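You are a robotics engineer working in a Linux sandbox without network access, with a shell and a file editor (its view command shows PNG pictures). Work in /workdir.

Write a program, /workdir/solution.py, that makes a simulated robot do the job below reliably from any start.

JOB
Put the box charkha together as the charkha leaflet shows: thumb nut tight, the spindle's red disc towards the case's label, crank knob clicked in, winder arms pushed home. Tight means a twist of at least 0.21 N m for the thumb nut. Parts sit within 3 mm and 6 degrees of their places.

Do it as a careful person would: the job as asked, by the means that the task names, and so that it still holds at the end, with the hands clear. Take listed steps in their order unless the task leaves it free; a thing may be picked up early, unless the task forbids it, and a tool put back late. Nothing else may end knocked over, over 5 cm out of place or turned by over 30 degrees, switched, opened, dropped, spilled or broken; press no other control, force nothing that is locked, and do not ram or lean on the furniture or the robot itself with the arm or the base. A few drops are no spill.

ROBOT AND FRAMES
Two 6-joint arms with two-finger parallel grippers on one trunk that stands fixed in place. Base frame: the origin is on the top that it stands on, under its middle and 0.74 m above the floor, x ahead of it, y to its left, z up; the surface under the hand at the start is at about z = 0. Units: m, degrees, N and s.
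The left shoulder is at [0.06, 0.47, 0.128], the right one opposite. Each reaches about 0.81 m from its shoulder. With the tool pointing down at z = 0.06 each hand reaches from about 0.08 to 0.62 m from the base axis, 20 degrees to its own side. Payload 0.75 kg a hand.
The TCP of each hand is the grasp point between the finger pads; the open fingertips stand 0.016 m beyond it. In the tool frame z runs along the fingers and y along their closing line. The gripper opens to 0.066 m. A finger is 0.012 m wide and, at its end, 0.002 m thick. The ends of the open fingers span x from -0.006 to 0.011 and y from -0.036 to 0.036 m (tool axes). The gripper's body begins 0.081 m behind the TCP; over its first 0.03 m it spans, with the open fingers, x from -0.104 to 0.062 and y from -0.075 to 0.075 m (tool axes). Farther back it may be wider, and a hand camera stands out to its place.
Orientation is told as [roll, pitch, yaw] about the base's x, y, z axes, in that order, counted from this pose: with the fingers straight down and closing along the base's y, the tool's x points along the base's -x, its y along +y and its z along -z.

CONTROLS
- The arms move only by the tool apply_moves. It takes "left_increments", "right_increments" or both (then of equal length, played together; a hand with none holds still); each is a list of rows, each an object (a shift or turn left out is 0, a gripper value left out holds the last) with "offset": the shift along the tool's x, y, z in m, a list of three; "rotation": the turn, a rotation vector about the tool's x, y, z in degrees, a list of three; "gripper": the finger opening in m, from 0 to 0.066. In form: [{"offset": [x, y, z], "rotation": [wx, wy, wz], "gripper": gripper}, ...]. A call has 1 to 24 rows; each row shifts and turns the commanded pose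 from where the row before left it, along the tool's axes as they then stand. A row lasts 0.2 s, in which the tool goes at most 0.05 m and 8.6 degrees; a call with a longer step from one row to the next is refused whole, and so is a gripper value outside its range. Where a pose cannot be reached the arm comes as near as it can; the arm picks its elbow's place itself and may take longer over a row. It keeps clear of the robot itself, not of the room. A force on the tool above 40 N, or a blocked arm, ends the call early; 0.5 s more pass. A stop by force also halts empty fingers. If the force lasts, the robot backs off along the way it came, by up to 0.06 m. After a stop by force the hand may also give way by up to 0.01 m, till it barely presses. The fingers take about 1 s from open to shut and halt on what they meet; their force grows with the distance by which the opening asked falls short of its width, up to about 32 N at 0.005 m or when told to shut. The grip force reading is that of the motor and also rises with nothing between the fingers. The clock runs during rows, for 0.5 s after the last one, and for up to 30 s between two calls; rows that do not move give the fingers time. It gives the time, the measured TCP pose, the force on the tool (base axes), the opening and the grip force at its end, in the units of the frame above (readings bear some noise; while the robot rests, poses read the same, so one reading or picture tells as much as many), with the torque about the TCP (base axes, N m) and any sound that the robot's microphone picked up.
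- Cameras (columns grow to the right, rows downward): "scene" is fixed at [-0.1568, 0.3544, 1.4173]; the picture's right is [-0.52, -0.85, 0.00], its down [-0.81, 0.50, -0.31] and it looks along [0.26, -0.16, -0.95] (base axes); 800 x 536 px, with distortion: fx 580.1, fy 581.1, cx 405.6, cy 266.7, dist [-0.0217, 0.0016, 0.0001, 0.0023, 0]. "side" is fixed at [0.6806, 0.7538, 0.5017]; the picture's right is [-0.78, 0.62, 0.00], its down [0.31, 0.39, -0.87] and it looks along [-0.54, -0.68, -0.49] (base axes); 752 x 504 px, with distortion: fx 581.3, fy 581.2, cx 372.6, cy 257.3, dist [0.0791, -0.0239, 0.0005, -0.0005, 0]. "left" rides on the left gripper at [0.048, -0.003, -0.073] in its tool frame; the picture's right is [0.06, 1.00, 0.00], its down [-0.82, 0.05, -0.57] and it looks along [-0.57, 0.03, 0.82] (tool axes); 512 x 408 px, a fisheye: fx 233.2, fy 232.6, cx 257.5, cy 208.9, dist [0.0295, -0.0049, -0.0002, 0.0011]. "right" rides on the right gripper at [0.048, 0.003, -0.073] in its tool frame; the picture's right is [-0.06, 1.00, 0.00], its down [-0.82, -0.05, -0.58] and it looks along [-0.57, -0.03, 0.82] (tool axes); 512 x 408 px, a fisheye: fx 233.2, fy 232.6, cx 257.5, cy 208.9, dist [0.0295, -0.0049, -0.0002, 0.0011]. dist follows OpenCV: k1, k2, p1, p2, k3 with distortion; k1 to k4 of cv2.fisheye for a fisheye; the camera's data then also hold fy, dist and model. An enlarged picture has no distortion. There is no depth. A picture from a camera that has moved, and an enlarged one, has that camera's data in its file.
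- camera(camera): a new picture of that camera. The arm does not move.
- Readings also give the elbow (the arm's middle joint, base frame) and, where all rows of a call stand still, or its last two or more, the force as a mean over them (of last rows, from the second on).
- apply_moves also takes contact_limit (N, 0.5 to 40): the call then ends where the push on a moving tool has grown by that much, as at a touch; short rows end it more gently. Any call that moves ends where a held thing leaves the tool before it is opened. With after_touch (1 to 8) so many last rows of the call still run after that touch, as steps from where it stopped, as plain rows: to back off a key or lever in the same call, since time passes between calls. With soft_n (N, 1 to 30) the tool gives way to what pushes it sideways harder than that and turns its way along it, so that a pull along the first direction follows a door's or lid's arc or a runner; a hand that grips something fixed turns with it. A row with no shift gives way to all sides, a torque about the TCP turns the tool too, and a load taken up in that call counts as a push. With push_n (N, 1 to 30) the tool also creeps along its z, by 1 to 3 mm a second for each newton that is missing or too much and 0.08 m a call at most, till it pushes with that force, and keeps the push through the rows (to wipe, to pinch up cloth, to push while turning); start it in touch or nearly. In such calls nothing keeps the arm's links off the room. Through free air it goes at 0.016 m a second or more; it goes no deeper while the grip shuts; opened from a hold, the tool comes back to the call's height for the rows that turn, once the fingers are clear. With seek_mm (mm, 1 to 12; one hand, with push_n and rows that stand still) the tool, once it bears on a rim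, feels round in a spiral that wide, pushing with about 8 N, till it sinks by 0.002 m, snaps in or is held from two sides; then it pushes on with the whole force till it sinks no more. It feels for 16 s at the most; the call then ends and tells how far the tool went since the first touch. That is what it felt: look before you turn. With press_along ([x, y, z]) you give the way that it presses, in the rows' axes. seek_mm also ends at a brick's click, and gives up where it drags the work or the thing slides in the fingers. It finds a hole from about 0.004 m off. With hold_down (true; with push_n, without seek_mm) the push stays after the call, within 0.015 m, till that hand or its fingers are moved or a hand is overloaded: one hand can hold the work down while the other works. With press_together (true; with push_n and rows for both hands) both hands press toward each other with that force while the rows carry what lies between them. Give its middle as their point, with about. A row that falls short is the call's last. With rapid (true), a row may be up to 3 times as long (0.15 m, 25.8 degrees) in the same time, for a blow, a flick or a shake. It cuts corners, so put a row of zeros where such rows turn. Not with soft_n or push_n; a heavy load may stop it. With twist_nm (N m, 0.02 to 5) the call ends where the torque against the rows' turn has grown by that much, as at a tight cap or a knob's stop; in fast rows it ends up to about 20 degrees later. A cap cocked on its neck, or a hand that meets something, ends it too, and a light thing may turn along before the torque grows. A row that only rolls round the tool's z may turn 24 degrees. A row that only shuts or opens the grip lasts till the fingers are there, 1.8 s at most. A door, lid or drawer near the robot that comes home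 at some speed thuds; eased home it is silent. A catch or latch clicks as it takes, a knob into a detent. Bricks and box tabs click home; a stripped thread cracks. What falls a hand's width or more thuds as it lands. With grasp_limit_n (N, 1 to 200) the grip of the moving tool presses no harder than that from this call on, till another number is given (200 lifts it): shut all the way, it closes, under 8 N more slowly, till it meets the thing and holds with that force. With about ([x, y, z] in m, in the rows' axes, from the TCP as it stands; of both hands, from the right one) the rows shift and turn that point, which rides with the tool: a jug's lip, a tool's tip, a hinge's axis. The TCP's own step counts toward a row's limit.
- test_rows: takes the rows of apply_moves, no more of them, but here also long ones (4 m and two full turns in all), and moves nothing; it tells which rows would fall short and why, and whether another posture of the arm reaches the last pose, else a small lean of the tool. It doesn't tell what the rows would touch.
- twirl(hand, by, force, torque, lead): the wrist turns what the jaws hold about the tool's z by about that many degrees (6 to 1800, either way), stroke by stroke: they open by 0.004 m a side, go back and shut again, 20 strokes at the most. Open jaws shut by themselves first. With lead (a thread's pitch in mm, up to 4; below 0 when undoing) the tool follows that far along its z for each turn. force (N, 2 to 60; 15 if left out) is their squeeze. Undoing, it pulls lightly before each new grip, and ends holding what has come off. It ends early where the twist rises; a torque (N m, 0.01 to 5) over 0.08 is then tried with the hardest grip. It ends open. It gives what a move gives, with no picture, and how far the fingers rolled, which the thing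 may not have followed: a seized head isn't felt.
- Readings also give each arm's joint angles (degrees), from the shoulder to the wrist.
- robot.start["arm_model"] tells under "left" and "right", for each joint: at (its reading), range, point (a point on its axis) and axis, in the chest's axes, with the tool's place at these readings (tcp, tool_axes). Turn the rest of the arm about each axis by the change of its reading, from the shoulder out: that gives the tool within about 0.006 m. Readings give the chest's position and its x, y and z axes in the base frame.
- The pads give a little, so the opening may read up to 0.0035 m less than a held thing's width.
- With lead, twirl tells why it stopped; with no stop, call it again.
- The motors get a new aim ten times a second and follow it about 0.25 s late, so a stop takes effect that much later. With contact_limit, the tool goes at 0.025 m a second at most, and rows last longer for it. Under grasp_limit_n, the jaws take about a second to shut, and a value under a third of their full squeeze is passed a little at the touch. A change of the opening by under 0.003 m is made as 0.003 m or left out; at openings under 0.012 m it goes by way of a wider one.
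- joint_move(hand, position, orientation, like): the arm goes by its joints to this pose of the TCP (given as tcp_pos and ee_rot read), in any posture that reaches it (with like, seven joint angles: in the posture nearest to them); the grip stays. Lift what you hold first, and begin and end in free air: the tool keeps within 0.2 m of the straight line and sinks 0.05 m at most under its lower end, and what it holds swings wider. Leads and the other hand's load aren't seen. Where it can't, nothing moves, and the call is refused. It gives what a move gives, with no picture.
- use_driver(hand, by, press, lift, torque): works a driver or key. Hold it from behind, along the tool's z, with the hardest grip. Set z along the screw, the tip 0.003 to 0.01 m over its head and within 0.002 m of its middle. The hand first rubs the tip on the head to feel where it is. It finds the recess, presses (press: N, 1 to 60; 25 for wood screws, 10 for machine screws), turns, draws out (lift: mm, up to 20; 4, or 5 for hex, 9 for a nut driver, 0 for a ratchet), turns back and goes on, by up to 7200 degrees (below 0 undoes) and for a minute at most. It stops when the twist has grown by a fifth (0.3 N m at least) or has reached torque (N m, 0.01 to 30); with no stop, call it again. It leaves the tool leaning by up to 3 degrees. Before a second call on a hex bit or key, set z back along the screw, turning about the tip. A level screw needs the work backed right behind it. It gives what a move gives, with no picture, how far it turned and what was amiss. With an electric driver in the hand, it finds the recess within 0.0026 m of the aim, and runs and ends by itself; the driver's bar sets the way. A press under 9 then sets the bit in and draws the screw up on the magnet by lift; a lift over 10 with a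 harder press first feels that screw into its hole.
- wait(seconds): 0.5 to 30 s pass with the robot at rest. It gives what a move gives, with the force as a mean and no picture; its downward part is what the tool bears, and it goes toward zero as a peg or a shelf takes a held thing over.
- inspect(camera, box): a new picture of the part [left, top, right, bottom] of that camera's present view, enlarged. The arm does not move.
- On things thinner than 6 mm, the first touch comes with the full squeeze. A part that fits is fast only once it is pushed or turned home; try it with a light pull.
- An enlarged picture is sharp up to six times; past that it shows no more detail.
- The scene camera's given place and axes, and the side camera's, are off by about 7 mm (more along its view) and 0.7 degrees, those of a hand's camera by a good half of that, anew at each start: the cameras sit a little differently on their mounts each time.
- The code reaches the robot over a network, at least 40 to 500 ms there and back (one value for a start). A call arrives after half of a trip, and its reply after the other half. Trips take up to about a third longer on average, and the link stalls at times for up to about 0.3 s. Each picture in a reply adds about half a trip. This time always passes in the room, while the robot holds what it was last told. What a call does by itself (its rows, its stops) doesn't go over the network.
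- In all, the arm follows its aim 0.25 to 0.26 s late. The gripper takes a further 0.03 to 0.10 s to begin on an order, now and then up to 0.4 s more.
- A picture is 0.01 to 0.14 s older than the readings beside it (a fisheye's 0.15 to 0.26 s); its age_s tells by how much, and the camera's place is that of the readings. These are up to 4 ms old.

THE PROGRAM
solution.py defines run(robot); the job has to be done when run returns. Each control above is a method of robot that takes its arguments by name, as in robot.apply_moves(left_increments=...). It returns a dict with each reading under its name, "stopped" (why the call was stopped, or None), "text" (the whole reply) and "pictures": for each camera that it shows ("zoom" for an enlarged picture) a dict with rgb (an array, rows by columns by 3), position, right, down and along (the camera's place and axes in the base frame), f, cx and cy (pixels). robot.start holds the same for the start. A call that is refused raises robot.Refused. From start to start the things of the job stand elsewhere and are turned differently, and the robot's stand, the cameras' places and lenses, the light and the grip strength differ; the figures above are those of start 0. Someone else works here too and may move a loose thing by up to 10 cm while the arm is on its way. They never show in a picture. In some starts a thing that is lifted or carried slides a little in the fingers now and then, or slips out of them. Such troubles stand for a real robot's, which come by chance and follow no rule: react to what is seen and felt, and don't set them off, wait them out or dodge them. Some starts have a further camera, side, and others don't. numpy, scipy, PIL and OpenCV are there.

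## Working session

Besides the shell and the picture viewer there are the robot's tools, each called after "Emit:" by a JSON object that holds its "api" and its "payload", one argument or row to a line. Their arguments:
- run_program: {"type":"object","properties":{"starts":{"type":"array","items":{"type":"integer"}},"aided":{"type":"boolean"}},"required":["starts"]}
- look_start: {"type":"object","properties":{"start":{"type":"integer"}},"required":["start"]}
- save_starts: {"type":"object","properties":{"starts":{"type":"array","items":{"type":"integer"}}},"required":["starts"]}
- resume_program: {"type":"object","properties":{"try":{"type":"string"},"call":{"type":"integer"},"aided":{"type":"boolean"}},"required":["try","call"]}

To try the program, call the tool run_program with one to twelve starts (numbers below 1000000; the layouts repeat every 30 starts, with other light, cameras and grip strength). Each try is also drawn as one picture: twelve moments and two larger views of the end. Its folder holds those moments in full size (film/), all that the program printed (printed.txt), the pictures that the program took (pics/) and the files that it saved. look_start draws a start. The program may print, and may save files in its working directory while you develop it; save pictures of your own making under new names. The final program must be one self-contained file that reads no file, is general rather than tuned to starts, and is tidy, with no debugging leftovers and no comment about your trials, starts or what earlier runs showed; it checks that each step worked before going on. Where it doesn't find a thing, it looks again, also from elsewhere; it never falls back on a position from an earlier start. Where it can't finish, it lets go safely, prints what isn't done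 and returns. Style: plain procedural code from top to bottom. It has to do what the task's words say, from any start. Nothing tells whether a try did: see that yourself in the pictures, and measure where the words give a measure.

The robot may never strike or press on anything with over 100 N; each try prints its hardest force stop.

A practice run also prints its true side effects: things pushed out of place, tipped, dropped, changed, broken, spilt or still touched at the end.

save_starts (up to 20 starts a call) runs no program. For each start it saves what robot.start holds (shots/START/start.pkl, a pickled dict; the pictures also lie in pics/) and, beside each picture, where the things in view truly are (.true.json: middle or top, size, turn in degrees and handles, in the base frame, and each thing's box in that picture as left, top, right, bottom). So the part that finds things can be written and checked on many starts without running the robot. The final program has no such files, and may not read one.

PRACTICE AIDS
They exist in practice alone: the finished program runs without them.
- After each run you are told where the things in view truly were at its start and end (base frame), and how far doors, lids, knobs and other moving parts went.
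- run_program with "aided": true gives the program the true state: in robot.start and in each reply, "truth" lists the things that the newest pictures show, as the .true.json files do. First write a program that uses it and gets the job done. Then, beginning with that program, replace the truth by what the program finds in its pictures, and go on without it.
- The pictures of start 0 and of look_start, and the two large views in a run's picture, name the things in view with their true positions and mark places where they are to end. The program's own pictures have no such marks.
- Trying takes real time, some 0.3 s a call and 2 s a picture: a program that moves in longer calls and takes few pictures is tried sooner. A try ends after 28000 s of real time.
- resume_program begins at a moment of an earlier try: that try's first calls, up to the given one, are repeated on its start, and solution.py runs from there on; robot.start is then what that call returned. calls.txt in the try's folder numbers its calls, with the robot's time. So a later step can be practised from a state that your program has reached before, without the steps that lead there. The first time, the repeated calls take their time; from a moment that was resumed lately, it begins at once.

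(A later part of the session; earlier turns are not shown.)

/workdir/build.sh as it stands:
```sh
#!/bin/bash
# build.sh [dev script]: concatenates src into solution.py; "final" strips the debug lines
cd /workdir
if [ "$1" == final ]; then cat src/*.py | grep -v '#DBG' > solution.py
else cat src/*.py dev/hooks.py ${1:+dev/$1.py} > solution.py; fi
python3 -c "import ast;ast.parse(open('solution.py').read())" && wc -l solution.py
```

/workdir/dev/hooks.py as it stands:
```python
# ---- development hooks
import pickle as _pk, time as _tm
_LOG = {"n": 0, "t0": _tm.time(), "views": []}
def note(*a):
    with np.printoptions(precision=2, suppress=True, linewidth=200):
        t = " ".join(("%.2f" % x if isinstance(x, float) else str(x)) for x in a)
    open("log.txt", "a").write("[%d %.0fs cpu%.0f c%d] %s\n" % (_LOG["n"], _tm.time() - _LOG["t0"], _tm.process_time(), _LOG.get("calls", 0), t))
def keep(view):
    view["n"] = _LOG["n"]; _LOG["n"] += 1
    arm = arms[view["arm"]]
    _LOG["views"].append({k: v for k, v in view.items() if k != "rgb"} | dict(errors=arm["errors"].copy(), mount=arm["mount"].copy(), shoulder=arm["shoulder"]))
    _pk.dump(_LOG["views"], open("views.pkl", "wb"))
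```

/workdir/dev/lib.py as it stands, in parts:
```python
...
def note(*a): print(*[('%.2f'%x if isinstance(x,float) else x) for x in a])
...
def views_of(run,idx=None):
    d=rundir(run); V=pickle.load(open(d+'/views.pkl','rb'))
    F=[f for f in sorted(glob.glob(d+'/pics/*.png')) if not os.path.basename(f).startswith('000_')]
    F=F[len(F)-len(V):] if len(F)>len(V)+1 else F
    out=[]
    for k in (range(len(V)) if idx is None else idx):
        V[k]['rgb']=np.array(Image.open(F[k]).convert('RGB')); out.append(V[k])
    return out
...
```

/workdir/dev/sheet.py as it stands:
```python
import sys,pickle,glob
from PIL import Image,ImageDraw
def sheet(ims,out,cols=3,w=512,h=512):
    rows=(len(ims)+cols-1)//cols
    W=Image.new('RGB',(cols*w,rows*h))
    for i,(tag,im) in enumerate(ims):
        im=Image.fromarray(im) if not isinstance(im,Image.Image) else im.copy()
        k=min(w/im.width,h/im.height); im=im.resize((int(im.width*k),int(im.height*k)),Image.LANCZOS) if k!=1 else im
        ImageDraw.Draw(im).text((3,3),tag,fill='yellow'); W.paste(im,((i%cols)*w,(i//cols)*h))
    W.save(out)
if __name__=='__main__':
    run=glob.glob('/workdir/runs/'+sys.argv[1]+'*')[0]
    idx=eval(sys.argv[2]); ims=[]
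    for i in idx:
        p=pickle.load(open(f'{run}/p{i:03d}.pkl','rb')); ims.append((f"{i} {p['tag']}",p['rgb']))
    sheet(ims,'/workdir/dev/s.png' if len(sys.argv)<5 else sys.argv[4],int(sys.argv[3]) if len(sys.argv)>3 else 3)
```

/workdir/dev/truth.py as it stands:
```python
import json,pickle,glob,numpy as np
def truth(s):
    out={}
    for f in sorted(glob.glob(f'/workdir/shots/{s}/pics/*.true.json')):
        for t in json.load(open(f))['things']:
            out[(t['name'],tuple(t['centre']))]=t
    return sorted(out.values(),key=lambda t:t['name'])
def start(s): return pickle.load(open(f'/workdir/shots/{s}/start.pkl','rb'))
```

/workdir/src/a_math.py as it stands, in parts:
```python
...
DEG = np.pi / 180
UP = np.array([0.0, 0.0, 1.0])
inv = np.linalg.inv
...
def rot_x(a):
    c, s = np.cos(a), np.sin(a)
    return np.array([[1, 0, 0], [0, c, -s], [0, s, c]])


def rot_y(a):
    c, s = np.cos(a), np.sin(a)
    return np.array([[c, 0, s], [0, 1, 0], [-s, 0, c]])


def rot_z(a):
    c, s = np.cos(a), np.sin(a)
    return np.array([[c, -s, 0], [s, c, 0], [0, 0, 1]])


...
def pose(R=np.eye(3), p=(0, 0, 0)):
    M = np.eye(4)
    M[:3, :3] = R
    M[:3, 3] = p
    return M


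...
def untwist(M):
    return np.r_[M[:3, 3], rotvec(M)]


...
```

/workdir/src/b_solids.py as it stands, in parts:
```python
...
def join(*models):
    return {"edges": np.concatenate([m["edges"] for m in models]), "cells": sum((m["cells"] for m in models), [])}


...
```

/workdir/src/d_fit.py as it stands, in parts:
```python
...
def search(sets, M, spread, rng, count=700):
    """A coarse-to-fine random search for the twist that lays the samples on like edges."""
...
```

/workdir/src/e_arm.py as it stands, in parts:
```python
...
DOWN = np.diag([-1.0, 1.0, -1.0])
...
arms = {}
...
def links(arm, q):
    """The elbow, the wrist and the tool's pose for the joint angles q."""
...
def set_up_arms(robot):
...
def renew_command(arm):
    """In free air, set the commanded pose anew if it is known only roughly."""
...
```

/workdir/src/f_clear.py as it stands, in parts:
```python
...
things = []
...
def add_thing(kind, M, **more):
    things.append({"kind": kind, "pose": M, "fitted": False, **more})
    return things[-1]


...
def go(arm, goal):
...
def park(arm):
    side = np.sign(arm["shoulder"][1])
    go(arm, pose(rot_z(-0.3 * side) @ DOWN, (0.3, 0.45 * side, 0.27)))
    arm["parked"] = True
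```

```bash
cd /workdir/dev; cat > lay.py <<'E'
from truth import *
import collections
print(truth(0)[0])
for s in range(30):
    T=truth(s); d=collections.defaultdict(list)
    for t in T: d[t['name']].append("(%d,%d)"%(round(t['centre'][0]*100),round(t['centre'][1]*100)))
    print(s,' '.join(k.split()[-1 if 'wheel' not in k else 0][:5]+''.join(v) for k,v in d.items()))
E
python3 lay.py
```

```text
{'name': 'brass bush', 'centre': [0.081, 0.063, 0.006], 'size': [0.018, 0.018, 0.012], 'yaw': -117.0, 'tilt': 0, 'foot_top_z': [0.0, 0.012], 'box': [392, 238, 402, 248]}
0 bush(8,6)(38,-19) case(25,3) knob(46,-2) block(44,-10) large(25,-27) small(45,-32) spind(39,4) holde(42,23) rest(39,2) nut(10,-9) arm(14,7)(20,33)(4,33)(3,11) hub(41,39)
1 bush(51,17)(13,15) knob(41,9) lag(34,-44)(34,-38)(34,-33) large(15,-12) small(38,-12) spind(43,20) holde(44,35) nut(17,9) arm(27,47)(48,58)(20,54)(40,60) hub(49,48)
2 bush(38,16)(34,-20) case(25,3) knob(46,9) block(44,-10) large(8,-21) small(45,-25) spind(40,2) holde(50,32) rest(39,0) nut(25,-23) arm(8,7)(34,26)(18,29)(31,39) hub(40,43)
3 bush(10,8)(36,-26) case(25,3) knob(46,1) block(44,-10) large(17,-30) small(51,-28) spind(40,5) holde(42,27) rest(39,3) nut(36,-17) arm(6,20)(18,37)(41,18)(9,31) hub(30,34)
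4 bush(37,-25)(43,-13) case(25,3) knob(41,-4) block(44,-7) large(12,-29) small(45,-30) spind(40,7) holde(24,30) rest(39,5) nut(37,-18) arm(11,-2)(24,38)(7,32)(36,36) hub(50,29)
5 bush(18,11)(43,-6) case(30,8) knob(52,19) block(49,-4) large(13,-22) small(36,-27) spind(42,10) holde(46,40) rest(42,8) nut(44,-14) arm(12,3)(45,30)(14,29)(36,40) hub(3,28)
6 bush(9,8)(42,-9) knob(40,2) lag(34,-48)(34,-43)(34,-54) large(21,-21) small(36,-24) spind(47,7) holde(45,26) nut(17,2) arm(55,39)(32,34)(22,40)(51,16) hub(43,36)
7 bush(33,-24)(46,-3) case(25,3) leafl(59,6) knob(44,-14) large(9,-27) small(50,-32) spind(42,6) holde(40,20) rest(43,4) nut(37,-6) arm(10,16)(10,27)(28,38)(11,0) hub(48,39)
8 bush(46,10)(37,-11) case(25,3) knob(37,-4) block(44,-10) large(26,-31) small(51,-30) spind(38,6) holde(40,19) rest(38,4) nut(38,-29) arm(32,39)(22,32)(41,28)(31,29) hub(50,41)
9 bush(47,-16)(15,-8) case(30,3) knob(40,-32) block(49,-10) large(22,-28) small(38,-24) spind(48,7) holde(44,24) rest(46,5) nut(59,-25) arm(10,27)(13,6)(52,33)(29,34) hub(33,44)
10 bush(45,18)(46,-3) case(25,3) knob(25,-18) block(44,-10) large(29,-30) small(52,-30) spind(39,4) holde(38,21) rest(38,2) nut(6,-14) arm(4,18)(32,43)(29,31)(10,32) hub(49,29)
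11 bush(17,-7)(45,-18) case(30,3) knob(45,-11) block(49,-10) large(11,-22) small(58,-25) spind(43,2) holde(48,18) rest(43,0) nut(42,-29) arm(41,27)(25,30)(10,20)(26,38) hub(46,37)
12 bush(17,12)(15,2) case(30,8) knob(33,-18) block(49,-4) large(12,-24) small(39,-29) spind(48,9) holde(43,24) rest(47,7) nut(40,-20) arm(37,34)(53,35)(24,40)(16,26) hub(52,46)
13 bush(15,-11)(44,-6) case(30,3) knob(19,-1) block(49,-10) large(22,-28) small(37,-29) spind(43,6) holde(45,20) rest(42,4) nut(50,1) arm(47,42)(13,14)(22,35)(32,37) hub(48,28)
14 bush(16,8)(24,-19) case(30,8) knob(19,-8) block(49,-4) large(11,-24) small(45,-20) spind(43,3) holde(47,23) rest(42,1) nut(17,0) arm(23,35)(34,48)(30,35)(38,36) hub(50,37)
15 bush(14,-2)(38,4) case(25,3) knob(38,-8) block(41,-6) large(8,-27) small(26,-31) spind(44,6) holde(43,18) rest(44,4) nut(39,-17) arm(8,-8)(1,12)(49,34)(27,32) hub(40,29)
16 bush(53,-23)(6,-5) case(25,3) leafl(59,3) knob(45,-18) large(11,-30) small(38,-33) spind(42,10) holde(43,23) rest(42,8) nut(34,-22) arm(5,28)(10,12)(10,24)(18,31) hub(49,34)
17 bush(34,-34)(38,-12) case(25,3) knob(46,18) block(44,-10) large(12,-30) small(41,-20) spind(41,6) holde(5,15) rest(40,4) nut(50,-26) arm(45,29)(24,37)(33,45)(2,27) hub(31,30)
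18 bush(41,-4)(51,16) case(30,8) knob(51,-13) block(49,-4) large(22,-25) small(52,-25) spind(45,12) holde(45,25) rest(44,10) nut(34,-27) arm(29,44)(20,33)(7,24)(48,46) hub(40,38)
19 bush(16,7)(56,-27) case(30,8) knob(40,-12) block(49,-4) large(23,-23) small(44,-22) spind(46,9) holde(46,23) rest(47,8) nut(45,-11) arm(20,40)(30,36)(12,22)(36,35) hub(47,37)
20 bush(38,-9)(46,13) case(25,3) knob(45,-4) block(44,-10) large(17,-29) small(48,-28) spind(39,16) holde(30,29) rest(39,14) nut(13,2) arm(17,33)(29,39)(4,29)(9,10) hub(43,40)
21 bush(49,2)(49,6) case(30,8) knob(44,-4) block(49,-4) large(25,-22) small(50,-27) spind(46,16) holde(44,29) rest(46,14) nut(43,-11) arm(35,36)(16,29)(57,41)(21,41) hub(40,46)
22 bush(35,-24)(44,-2) case(25,3) knob(43,-5) block(43,-9) large(12,-30) small(28,-28) spind(40,7) holde(41,19) rest(40,5) nut(37,-10) arm(13,35)(23,46)(9,15)(37,46) hub(55,31)
23 bush(39,-13)(9,3) case(25,3) knob(45,6) block(44,-10) large(11,-26) small(42,-21) spind(38,3) holde(39,29) rest(38,1) nut(52,-27) arm(49,28)(22,26)(9,21)(28,33) hub(0,27)
24 bush(39,-15)(40,-26) case(25,3) knob(37,-5) block(44,-10) large(7,-24) small(26,-33) spind(40,6) holde(41,21) rest(40,4) nut(19,-20) arm(12,5)(35,40)(19,28)(45,31) hub(48,43)
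25 bush(6,6)(45,24) case(25,8) knob(45,12) block(44,-4) large(20,-27) small(38,-19) spind(37,2) holde(40,25) rest(38,0) nut(51,-17) arm(7,24)(24,42)(43,43)(38,35) hub(27,34)
26 bush(27,-24)(39,-33) case(25,3) knob(33,-28) block(44,-10) large(5,-25) small(46,-24) spind(42,6) holde(2,19) rest(43,4) nut(37,-10) arm(41,35)(41,20)(16,30)(29,36) hub(52,34)
27 bush(13,7)(41,-16) case(25,3) knob(44,-10) block(39,-8) large(14,-28) small(48,-28) spind(38,11) holde(39,46) rest(39,9) nut(30,-20) arm(18,29)(41,33)(24,33)(12,34) hub(34,28)
28 bush(50,18)(35,-23) case(30,3) knob(48,-14) block(48,-10) large(24,-27) small(50,-33) spind(43,7) holde(46,27) rest(42,5) nut(45,-24) arm(20,33)(44,40)(50,10)(18,19) hub(35,35)
29 bush(37,-15)(44,-18) case(25,3) knob(14,-14) block(44,-10) large(28,-30) small(49,-27) spind(40,9) holde(0,27) rest(39,7) nut(44,-37) arm(41,42)(38,33)(47,14)(18,35) hub(40,21)
```

View /workdir/runs/003_start0/leafr.png

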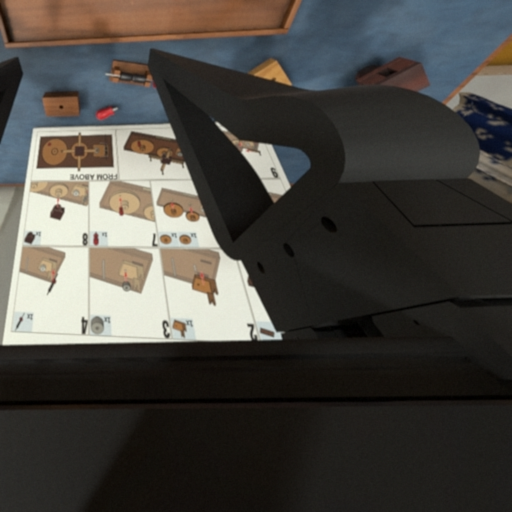

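```bash
cd /workdir/dev; cat > v2.py <<'E'
from lib import *
V=views_of('010_start0')
sheet([(str(v['n']),v['rgb']) for v in V if v.get('model')=='fisheye'],'s.png',5,400,320)
print([v['n'] for v in V], V[0].keys())
E
python3 v2.py
```

```text
[0, 1, 2, 3, 4, 5, 6, 7, 8, 9, 10, 11, 12, 13, 14, 15, 16, 17, 18, 19, 20, 21, 22] dict_keys(['position', 'right', 'down', 'along', 'f', 'cx', 'cy', 'fy', 'dist', 'model', 'age_s', 'arm', 'q', 'width', 'n', 'errors', 'mount', 'shoulder', 'rgb'])
```

View /workdir/dev/s.png

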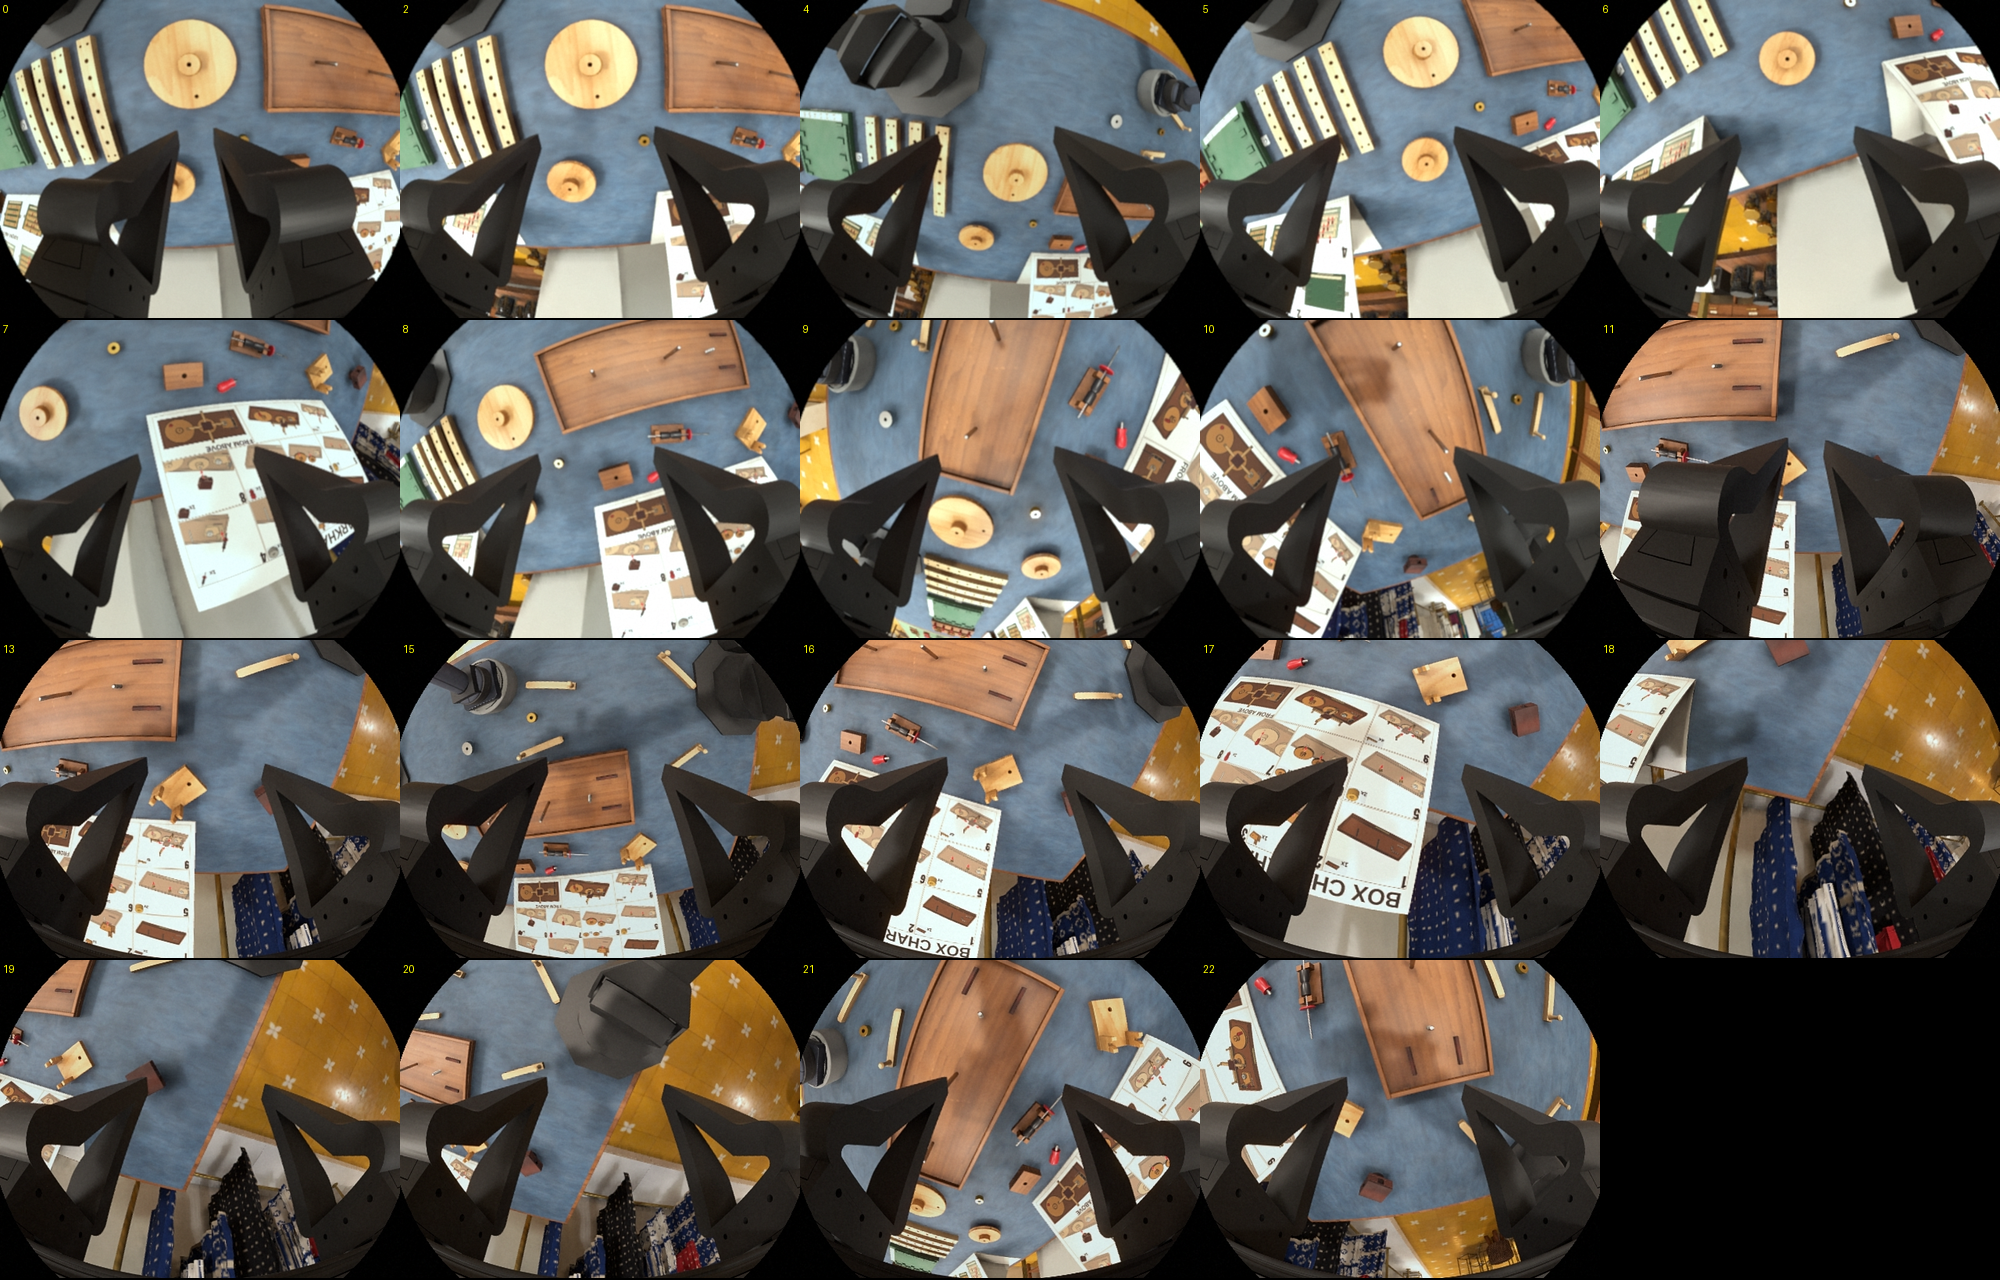

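```bash
cd /workdir/dev; python3 -c "
from PIL import Image
from sheet import sheet
import glob
for f in sorted(glob.glob('/workdir/runs/004_start0/*.png'))[:30]: print(f, Image.open(f).size)
sheet([(n,Image.open('/workdir/runs/003_start0/%s.png'%n).convert('RGB')) for n in ('leaf1','leaf2','leaf3','leaf4','leafr2','leafr3')],'s.png',3,600,600)"
```

```text
/workdir/runs/004_start0/film.png (1280, 1000)
```

View /workdir/dev/s.png

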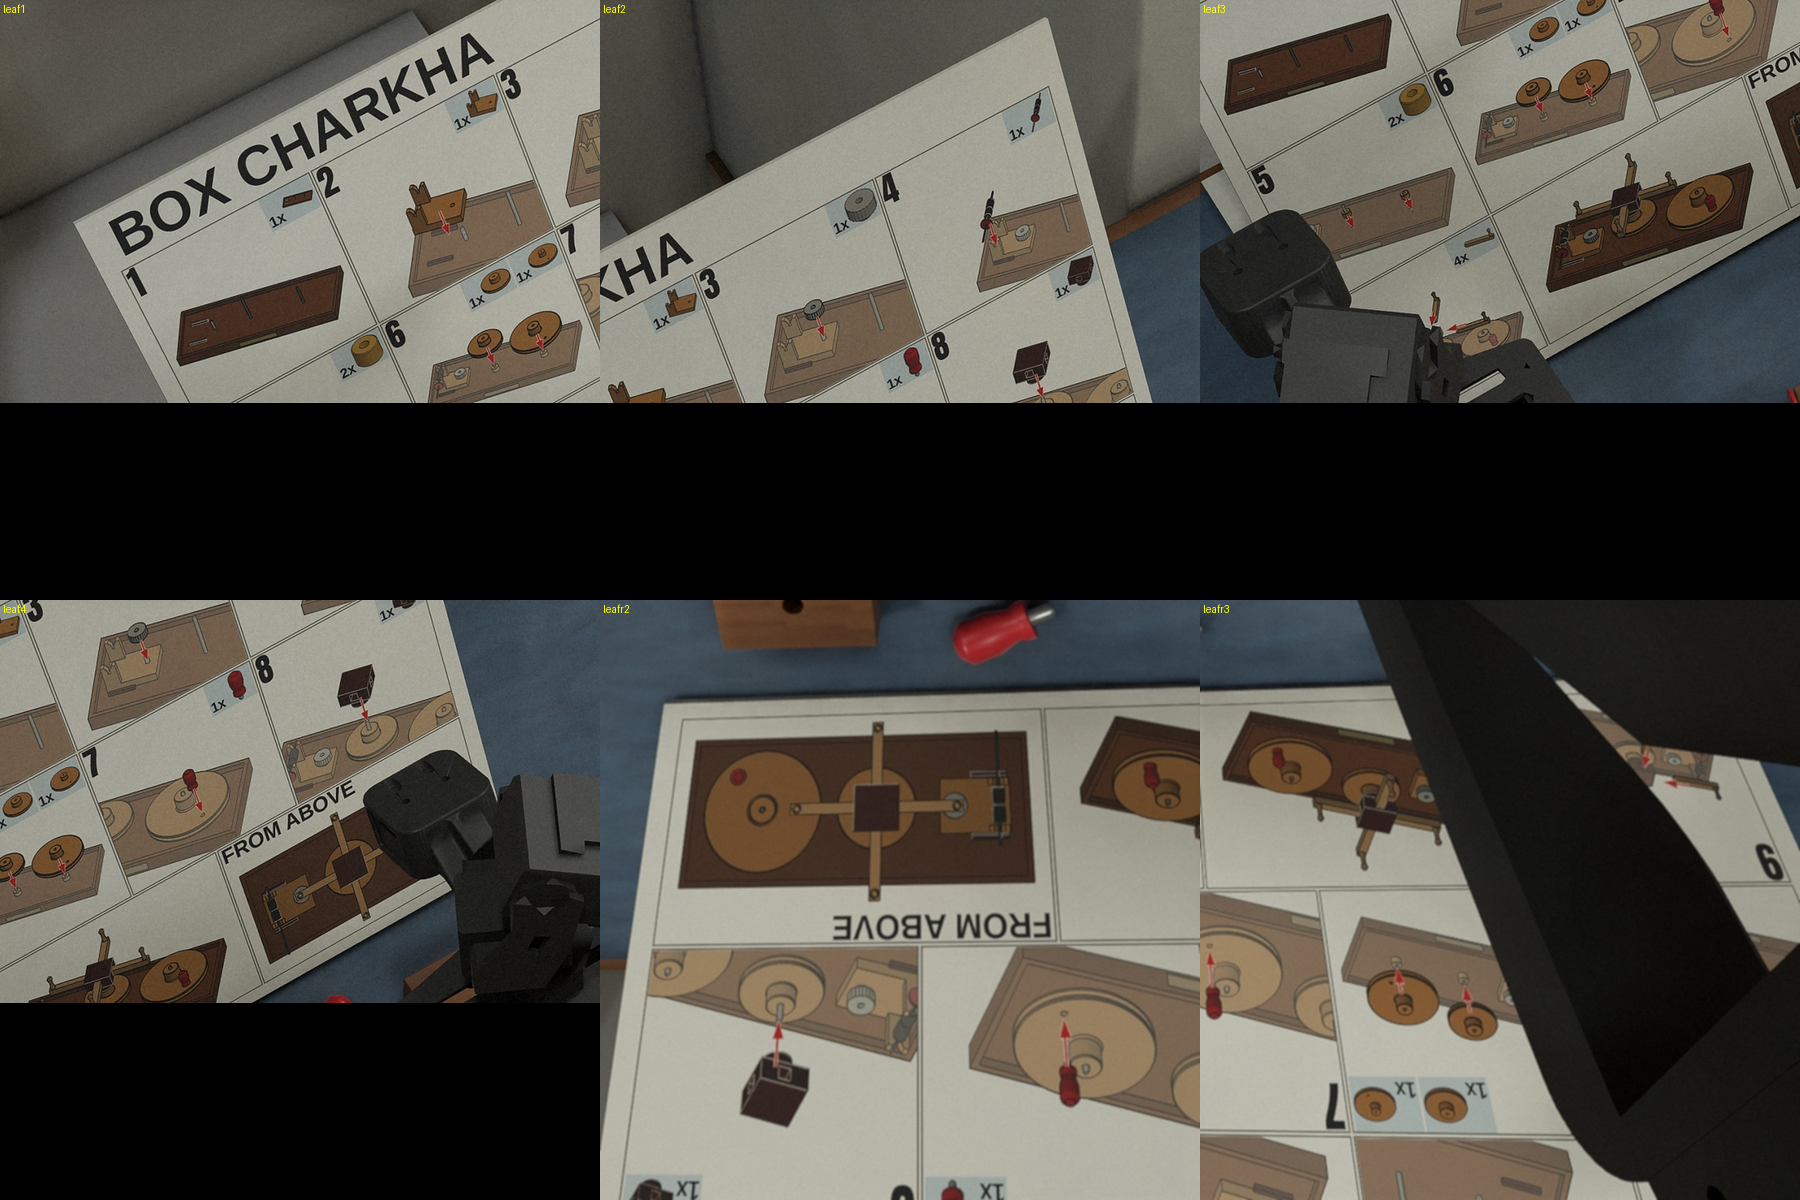

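```bash
cd /workdir; cat > dev/x_probe.py <<'E'
def run(robot):
    import pickle,re
    set_up_arms(robot)
    things.clear()
    add_thing("mast", np.eye(4))
    for arm in arms.values(): renew_command(arm)
    out=[]
    for name in ("left","right"):
        other=arms["right" if name=="left" else "left"]
        park(other)
        arm=arms[name]; s=np.sign(arm["shoulder"][1])
        go(arm,pose(DOWN,(0.3,0.2*s,0.2)))
        A=links(arm,arm["command"])[2]
        for z in (0.02,0.1,0.22):
            for az in ((20,75) if name=="left" else (20,)):
                for yaw in (0,90,-90,180):
                    d=np.array([np.cos(az*DEG),s*np.sin(az*DEG),0])
                    P=[A,pose(rot_z(yaw*DEG*.5)@DOWN,d*.25+UP*.2)]+[pose(rot_z(yaw*DEG)@DOWN,d*r+UP*z) for r in np.arange(.22,.015,-.01)]
                    st=[untwist(inv(a)@b) for a,b in zip(P,P[1:])]
                    r=robot.test_rows(**{name+"_increments":[{"offset":x[:3].tolist(),"rotation":np.degrees(x[3:]).tolist()} for x in st]})
                    out.append((name,z,az,yaw,P,r["text"]))
                    note(name,z,az,yaw,r["text"][:400])
        # towards own base
        for z in (0.02,0.1):
            for yaw in (0,90,-90,180):
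                d=np.array([.5,-s*.866,0]); b=arm["shoulder"]*(1,1,0)
                P=[A,pose(rot_z(yaw*DEG*.5)@DOWN,b+d*.3+UP*.2)]+[pose(rot_z(yaw*DEG)@DOWN,b+d*r+UP*z) for r in np.arange(.27,.065,-.01)]
                st=[untwist(inv(a)@b) for a,b in zip(P,P[1:])]
                r=robot.test_rows(**{name+"_increments":[{"offset":x[:3].tolist(),"rotation":np.degrees(x[3:]).tolist()} for x in st]})
                out.append((name,z,'base',yaw,P,r["text"]))
                note(name,z,'base',yaw,r["text"][:400])
    pickle.dump(out,open("probe.pkl","wb"))
E
./build.sh x_probe
```

```text
860 solution.py
```

Emit:
{"api": "run_program", "payload": {
  "starts": [0]
}}

```text
start 0: the program ran to its end; ended at 17 s after 58 calls; force stops 0; side effects: none; picture: runs/011_start0/film.png
truly, at the start (base frame, m): brass bush middle [0.081, 0.063, 0.006], turned -117.0 degrees; brass bush middle [0.381, -0.194, 0.006], turned 129.0 degrees; large wheel middle [0.254, -0.268, 0.016], turned 6.0 degrees; small wheel middle [0.446, -0.325, 0.02], turned 142.0 degrees; spindle holder middle [0.421, 0.226, 0.023], turned 133.0 degrees; spindle middle [0.391, 0.043, 0.021], turned 169.0 degrees; winder hub middle [0.407, 0.388, 0.021], turned 135.0 degrees; winder arm middle [0.139, 0.067, 0.02], turned -82.0 degrees; winder arm middle [0.204, 0.334, 0.02], turned 121.0 degrees; winder arm middle [0.035, 0.332, 0.02], turned -136.0 degrees; winder arm middle [0.033, 0.109, 0.02], turned 73.0 degrees; crank knob middle [0.462, -0.016, 0.009], turned 44.0 degrees; thumb nut middle [0.097, -0.091, 0.009], turned -148.0 degrees; charkha case middle [0.25, 0.03, 0.043], turned -90.0 degrees; spindle rest middle [0.388, 0.023, 0.013], turned -101.0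 degrees; knob block middle [0.44, -0.095, 0.01], turned -90.0 degrees
truly, at the end (base frame, m): brass bush middle [0.081, 0.063, 0.006], turned -117.0 degrees; brass bush middle [0.381, -0.194, 0.006], turned 129.0 degrees; large wheel middle [0.254, -0.268, 0.016], turned 6.0 degrees; small wheel middle [0.446, -0.325, 0.02], turned 142.0 degrees; spindle holder middle [0.421, 0.226, 0.023], turned 133.0 degrees; spindle middle [0.391, 0.043, 0.021], turned 169.0 degrees; winder hub middle [0.407, 0.388, 0.021], turned 135.0 degrees; winder arm middle [0.139, 0.067, 0.02], turned -82.0 degrees; winder arm middle [0.204, 0.334, 0.02], turned 121.0 degrees; winder arm middle [0.035, 0.332, 0.02], turned -136.0 degrees; winder arm middle [0.033, 0.109, 0.02], turned 73.0 degrees; crank knob middle [0.462, -0.016, 0.009], turned 44.0 degrees; thumb nut middle [0.097, -0.091, 0.009], turned -148.0 degrees; knob block middle [0.44, -0.095, 0.01], turned -90.0 degrees; dobby lag middle [0.285, -0.422, 0.009], turned 0.0 degrees; charkha case middle [0.25, 0.03, 0.043], turned -90.0 degrees
```

```bash
cd /workdir; cut -c1-330 runs/011_start0/log.txt | cut -d']' -f2- | head -20
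```

```text
 left 0.02 20 0 left hand would fall short: row 8, 9, 10, 11, 12, 13, 14, 15, 16, 17, 18, 19, 20, 21, 22 (row 8: the arm would meet the robot's body; short by 0.008 m and 0.0 degrees; no clear posture reaches the last pose from here)
 left 0.02 20 90 left hand would fall short: row 8, 9, 10, 11, 12, 13, 14, 15, 16, 17, 18, 19, 20, 21, 22 (row 8: the arm would meet the robot's body; short by 0.007 m and 0.0 degrees; no clear posture reaches the last pose from here)
 left 0.02 20 -90 left hand would fall short: row 8, 9, 10, 11, 12, 13, 14, 15, 16, 17, 18, 19, 20, 21, 22 (row 8: the arm would meet the robot's body; short by 0.007 m and 0.0 degrees; no clear posture reaches the last pose from here)
 left 0.02 20 180 left hand would fall short: row 2, 3, 4, 5, 6, 7, 8, 9, 10, 11, 12, 13, 14, 15, 16, 17, 18, 19, 20, 21, 22 (row 2: joint 6 at its end (1 is at the shoulder); short by 0.143 m and 70.0 degrees; no clear posture reaches the last pose from here)
 left 0.02 75 0 left hand would fall short: row 1, 2, 3, 4, 5, 6, 7, 8, 9, 10, 11, 12, 13, 14, 15, 16, 17, 18, 19, 20, 21, 22 (row 1: the arm would meet the robot's body; short by 0.052 m and 0.0 degrees; no clear posture reaches the last pose from here)
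 left 0.02 75 90 left hand would fall short: row 1, 2, 3, 4, 5, 6, 7, 8, 9, 10, 11, 12, 13, 14, 15, 16, 17, 18, 19, 20, 21, 22 (row 1: the arm would meet the robot's body; short by 0.055 m and 11.0 degrees; no clear posture reaches the last pose from here)
 left 0.02 75 -90 left hand would fall short: row 1, 2, 3, 4, 5, 6, 7, 8, 9, 10, 11, 12, 13, 14, 15, 16, 17, 18, 19, 20, 21, 22 (row 1: the arm would meet the robot's body; short by 0.054 m and 10.0 degrees; no clear posture reaches the last pose from here)
 left 0.02 75 180 left hand would fall short: row 1, 2, 3, 4, 5, 6, 7, 8, 9, 10, 11, 12, 13, 14, 15, 16, 17, 18, 19, 20, 21, 22 (row 1: the arm would meet the robot's body; short by 0.052 m and 19.0 degrees; no clear posture reaches the last pose from here)
 left 0.10 20 0 left hand would fall short: row 8, 9, 10, 11, 12, 13, 14, 15, 16, 17, 18, 19, 20, 21, 22 (row 8: the arm would meet the robot's body; short by 0.007 m and 0.0 degrees; no clear posture reaches the last pose from here)
 left 0.10 20 90 left hand would fall short: row 8, 9, 10, 11, 12, 13, 14, 15, 16, 17, 18, 19, 20, 21, 22 (row 8: the arm would meet the robot's body; short by 0.007 m and 0.0 degrees; no clear posture reaches the last pose from here)
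 left 0.10 20 -90 left hand would fall short: row 8, 9, 10, 11, 12, 13, 14, 15, 16, 17, 18, 19, 20, 21, 22 (row 8: the arm would meet the robot's body; short by 0.007 m and 0.0 degrees; no clear posture reaches the last pose from here)
 left 0.10 20 180 left hand would fall short: row 2, 3, 4, 5, 6, 7, 8, 9, 10, 11, 12, 13, 14, 15, 16, 17, 18, 19, 20, 21, 22 (row 2: joint 6 at its end (1 is at the shoulder); short by 0.082 m and 70.0 degrees; no clear posture reaches the last pose from here)
 left 0.10 75 0 left hand would fall short: row 1, 2, 3, 4, 5, 6, 7, 8, 9, 10, 11, 12, 13, 14, 15, 16, 17, 18, 19, 20, 21, 22 (row 1: the arm would meet the robot's body; short by 0.052 m and 0.0 degrees; no clear posture reaches the last pose from here)
 left 0.10 75 90 left hand would fall short: row 1, 2, 3, 4, 5, 6, 7, 8, 9, 10, 11, 12, 13, 14, 15, 16, 17, 18, 19, 20, 21, 22 (row 1: the arm would meet the robot's body; short by 0.055 m and 11.0 degrees; no clear posture reaches the last pose from here)
 left 0.10 75 -90 left hand would fall short: row 1, 2, 3, 4, 5, 6, 7, 8, 9, 10, 11, 12, 13, 14, 15, 16, 17, 18, 19, 20, 21, 22 (row 1: the arm would meet the robot's body; short by 0.054 m and 10.0 degrees; no clear posture reaches the last pose from here)
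 left 0.10 75 180 left hand would fall short: row 1, 2, 3, 4, 5, 6, 7, 8, 9, 10, 11, 12, 13, 14, 15, 16, 17, 18, 19, 20, 21, 22 (row 1: the arm would meet the robot's body; short by 0.052 m and 19.0 degrees; no clear posture reaches the last pose from here)
 left 0.22 20 0 left hand would fall short: row 8, 9, 10, 11, 12, 13, 14, 15, 16, 17, 18, 19, 20, 21, 22 (row 8: the arm would meet the robot's body; short by 0.008 m and 0.0 degrees; no clear posture reaches the last pose from here)
 left 0.22 20 90 left hand would fall short: row 8, 9, 10, 11, 12, 13, 14, 15, 16, 17, 18, 19, 20, 21, 22 (row 8: the arm would meet the robot's body; short by 0.007 m and 0.0 degrees; no clear posture reaches the last pose from here)
 left 0.22 20 -90 left hand would fall short: row 8, 9, 10, 11, 12, 13, 14, 15, 16, 17, 18, 19, 20, 21, 22 (row 8: the arm would meet the robot's body; short by 0.007 m and 0.0 degrees; no clear posture reaches the last pose from here)
 left 0.22 20 180 left hand would fall short: row 2, 3, 4, 5, 6, 7, 8, 9, 10, 11, 12, 13, 14, 15, 16, 17, 18, 19, 20, 21, 22 (row 2: joint 6 at its end (1 is at the shoulder); short by 0.029 m and 70.0 degrees; no clear posture reaches the last pose from here)
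```

```bash
cd /workdir; cut -d']' -f2- runs/011_start0/log.txt | sed -E 's/hand would fall short: row [0-9, ]+//; s/no clear posture reaches the last pose from here//' | sed -n '24,60p' | cut -c1-170
```

```text
 left 0.22 75 180 left (row 1: the arm would meet the robot's body; short by 0.052 m and 19.0 degrees; )
 left 0.02 base 0 left (row 12: the arm would meet the robot's body; short by 0.008 m and 0.0 degrees; )
 left 0.02 base 90 left (row 15: the arm would meet the robot's body; short by 0.011 m and 0.0 degrees; )
 left 0.02 base -90 left (row 15: the arm would meet the robot's body; short by 0.011 m and 0.0 degrees; )
 left 0.02 base 180 left (row 2: joint 6 at its end (1 is at the shoulder); short by 0.129 m and 64.0 degrees; )
 left 0.10 base 0 left (row 15: the arm would meet the robot's body; short by 0.008 m and 0.0 degrees; )
 left 0.10 base 90 left (row 18: the arm would meet the robot's body; short by 0.009 m and 0.0 degrees; )
 left 0.10 base -90 left (row 17: the arm would meet the robot's body; short by 0.004 m and 0.0 degrees; )
 left 0.10 base 180 left (row 2: joint 6 at its end (1 is at the shoulder); short by 0.074 m and 64.0 degrees; )
 right 0.02 20 0 right (row 8: the arm would meet the robot's body; short by 0.008 m and 0.0 degrees; )
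 right 0.02 20 90 right (row 8: the arm would meet the robot's body; short by 0.008 m and 0.0 degrees; )
 right 0.02 20 -90 right (row 8: the arm would meet the robot's body; short by 0.007 m and 0.0 degrees; )
 right 0.02 20 180 right (row 8: the arm would meet the robot's body; short by 0.008 m and 0.0 degrees; )
 right 0.10 20 0 right (row 8: the arm would meet the robot's body; short by 0.007 m and 0.0 degrees; )
 right 0.10 20 90 right (row 8: the arm would meet the robot's body; short by 0.008 m and 0.0 degrees; )
 right 0.10 20 -90 right (row 8: the arm would meet the robot's body; short by 0.007 m and 0.0 degrees; )
 right 0.10 20 180 right (row 8: the arm would meet the robot's body; short by 0.008 m and 0.0 degrees; )
 right 0.22 20 0 right (row 8: the arm would meet the robot's body; short by 0.008 m and 0.0 degrees; )
 right 0.22 20 90 right (row 8: the arm would meet the robot's body; short by 0.008 m and 0.0 degrees; )
 right 0.22 20 -90 right (row 8: the arm would meet the robot's body; short by 0.007 m and 0.0 degrees; )
 right 0.22 20 180 right (row 8: the arm would meet the robot's body; short by 0.008 m and 0.0 degrees; )
 right 0.02 base 0 right (row 12: the arm would meet the robot's body; short by 0.007 m and 0.0 degrees; )
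 right 0.02 base 90 right (row 15: the arm would meet the robot's body; short by 0.011 m and 0.0 degrees; )
 right 0.02 base -90 right (row 15: the arm would meet the robot's body; short by 0.01 m and 0.0 degrees; )
 right 0.02 base 180 right (row 12: the arm would meet the robot's body; short by 0.008 m and 0.0 degrees; )
 right 0.10 base 0 right (row 15: the arm would meet the robot's body; short by 0.007 m and 0.0 degrees; )
 right 0.10 base 90 right (row 17: the arm would meet the robot's body; short by 0.004 m and 0.0 degrees; )
 right 0.10 base -90 right (row 18: the arm would meet the robot's body; short by 0.008 m and 0.0 degrees; )
 right 0.10 base 180 right (row 15: the arm would meet the robot's body; short by 0.005 m and 0.0 degrees; )
```

```bash
cd /workdir; cat > dev/x_probe.py <<'E'
def run(robot):
    import pickle,re
    set_up_arms(robot)
    things.clear()
    add_thing("mast", np.eye(4))
    for arm in arms.values(): renew_command(arm)
    out=[]
    for name in ("left","right"):
        other=arms["right" if name=="left" else "left"]
        park(other)
        arm=arms[name]; s=np.sign(arm["shoulder"][1])
        go(arm,pose(DOWN,(0.3,0.2*s,0.2)))
        A=links(arm,arm["command"])[2]
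        for z,tilt,side in ((0.02,0,0),(0.2,0,0),(0.02,15,0),(0.02,30,0),(0.02,45,0),(0.02,0,25),(0.02,0,-25)):
            row=[]
            for y in ((-.05,0,.05,.1,.15,.2,.25,.3,.35) if name=="left" else (0,.05,.1,.15,.2,.25,.3)):
                R=rot_x(side*DEG*s)@rot_y(tilt*DEG)@DOWN
                P=[A,pose(R,(.24,y*s,z))]+[pose(R,(x,y*s,z)) for x in np.arange(.22,-.07,-.02)]
                st=[untwist(inv(a)@b) for a,b in zip(P,P[1:])]
                t=robot.test_rows(**{name+"_increments":[{"offset":x[:3].tolist(),"rotation":np.degrees(x[3:]).tolist()} for x in st]})["text"]
                m=re.search(r"\(row (\d+): (.*?); short by ([\d.]+) m",t)
                if m:
                    k=int(m[1]); x=P[k][0,3]+float(m[3]); why=m[2]
                    out.append((name,pose(R,(x,y*s,z)),why,k))
                    row.append("%4d%s"%(x*1000,"b" if "body" in why else "?" if k>1 else "x"))
                    if "body" not in why: note(y,why)
                else: row.append("  ok ")
            note(name,z,tilt,side," ".join(row))
    pickle.dump(out,open("probe.pkl","wb"))
E
./build.sh x_probe
```

```text
857 solution.py
```

Emit:
{"api": "run_program", "payload": {
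  "starts": [0]
}}

```text
start 0: the program ran to its end; ended at 24 s after 118 calls; force stops 0; side effects: none; picture: runs/012_start0/film.png
truly, at the start (base frame, m): brass bush middle [0.081, 0.063, 0.006], turned -117.0 degrees; brass bush middle [0.381, -0.194, 0.006], turned 129.0 degrees; large wheel middle [0.254, -0.268, 0.016], turned 6.0 degrees; small wheel middle [0.446, -0.325, 0.02], turned 142.0 degrees; spindle holder middle [0.421, 0.226, 0.023], turned 133.0 degrees; spindle middle [0.391, 0.043, 0.021], turned 169.0 degrees; winder hub middle [0.407, 0.388, 0.021], turned 135.0 degrees; winder arm middle [0.139, 0.067, 0.02], turned -82.0 degrees; winder arm middle [0.204, 0.334, 0.02], turned 121.0 degrees; winder arm middle [0.035, 0.332, 0.02], turned -136.0 degrees; winder arm middle [0.033, 0.109, 0.02], turned 73.0 degrees; crank knob middle [0.462, -0.016, 0.009], turned 44.0 degrees; thumb nut middle [0.097, -0.091, 0.009], turned -148.0 degrees; charkha case middle [0.25, 0.03, 0.043], turned -90.0 degrees; spindle rest middle [0.388, 0.023, 0.013], turned -101.0 degrees; knob block middle [0.44, -0.095, 0.01], turned -90.0 degrees
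truly, at the end (base frame, m): brass bush middle [0.081, 0.063, 0.006], turned -117.0 degrees; brass bush middle [0.381, -0.194, 0.006], turned 129.0 degrees; large wheel middle [0.254, -0.268, 0.016], turned 6.0 degrees; small wheel middle [0.446, -0.325, 0.02], turned 142.0 degrees; spindle holder middle [0.421, 0.226, 0.023], turned 133.0 degrees; spindle middle [0.391, 0.043, 0.021], turned 169.0 degrees; winder hub middle [0.407, 0.388, 0.021], turned 135.0 degrees; winder arm middle [0.139, 0.067, 0.02], turned -82.0 degrees; winder arm middle [0.204, 0.334, 0.02], turned 121.0 degrees; winder arm middle [0.035, 0.332, 0.02], turned -136.0 degrees; winder arm middle [0.033, 0.109, 0.02], turned 73.0 degrees; crank knob middle [0.462, -0.016, 0.009], turned 44.0 degrees; thumb nut middle [0.097, -0.091, 0.009], turned -148.0 degrees; knob block middle [0.44, -0.095, 0.01], turned -90.0 degrees; dobby lag middle [0.285, -0.422, 0.009], turned 0.0 degrees; charkha case middle [0.25, 0.03, 0.043], turned -90.0 degrees
```

```bash
cd /workdir; cut -d']' -f2- runs/012_start0/log.txt | cut -c1-150
```

```text
 left 0.02 0 0  183b  170b  159b  148b  135b  124b  113b  100b  188b
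 -0.05 the arm is stretched
 left 0.20 0 0  249x  170b  158b  147b  136b  124b  111b  101b   89b
 left 0.02 15 0  131b  119b  107b   95b   84b   73b   59b   57b  175b
 left 0.02 30 0   82b   70b   62b   46b   35b   23b   12b   73b  162b
 -0.05 joint 2 at its end (1 is at the shoulder)
 left 0.02 45 0  250x   50b   62b   16b   -5b  -18b  -29b   72b  155b
 -0.05 joint 2 at its end (1 is at the shoulder)
 left 0.02 0 25  272x  190b  178b  166b  155b  143b  132b  120b  163b
 left 0.02 0 -25  162b  152b  139b  128b  117b  104b   92b  176b  195b
 right 0.02 0 0  170b  159b  148b  135b  124b  112b  100b
 right 0.20 0 0  170b  158b  147b  136b  124b  111b  101b
 right 0.02 15 0  119b  107b   95b   84b   73b   59b   67b
 right 0.02 30 0   70b   62b   46b   35b   23b   11b   76b
 right 0.02 45 0   50b   62b   21b   -5b  -17b  -29b   76b
 right 0.02 0 25  190b  178b  166b  155b  143b  133b  120b
 right 0.02 0 -25  152b  139b  128b  116b  104b   93b  176b
```

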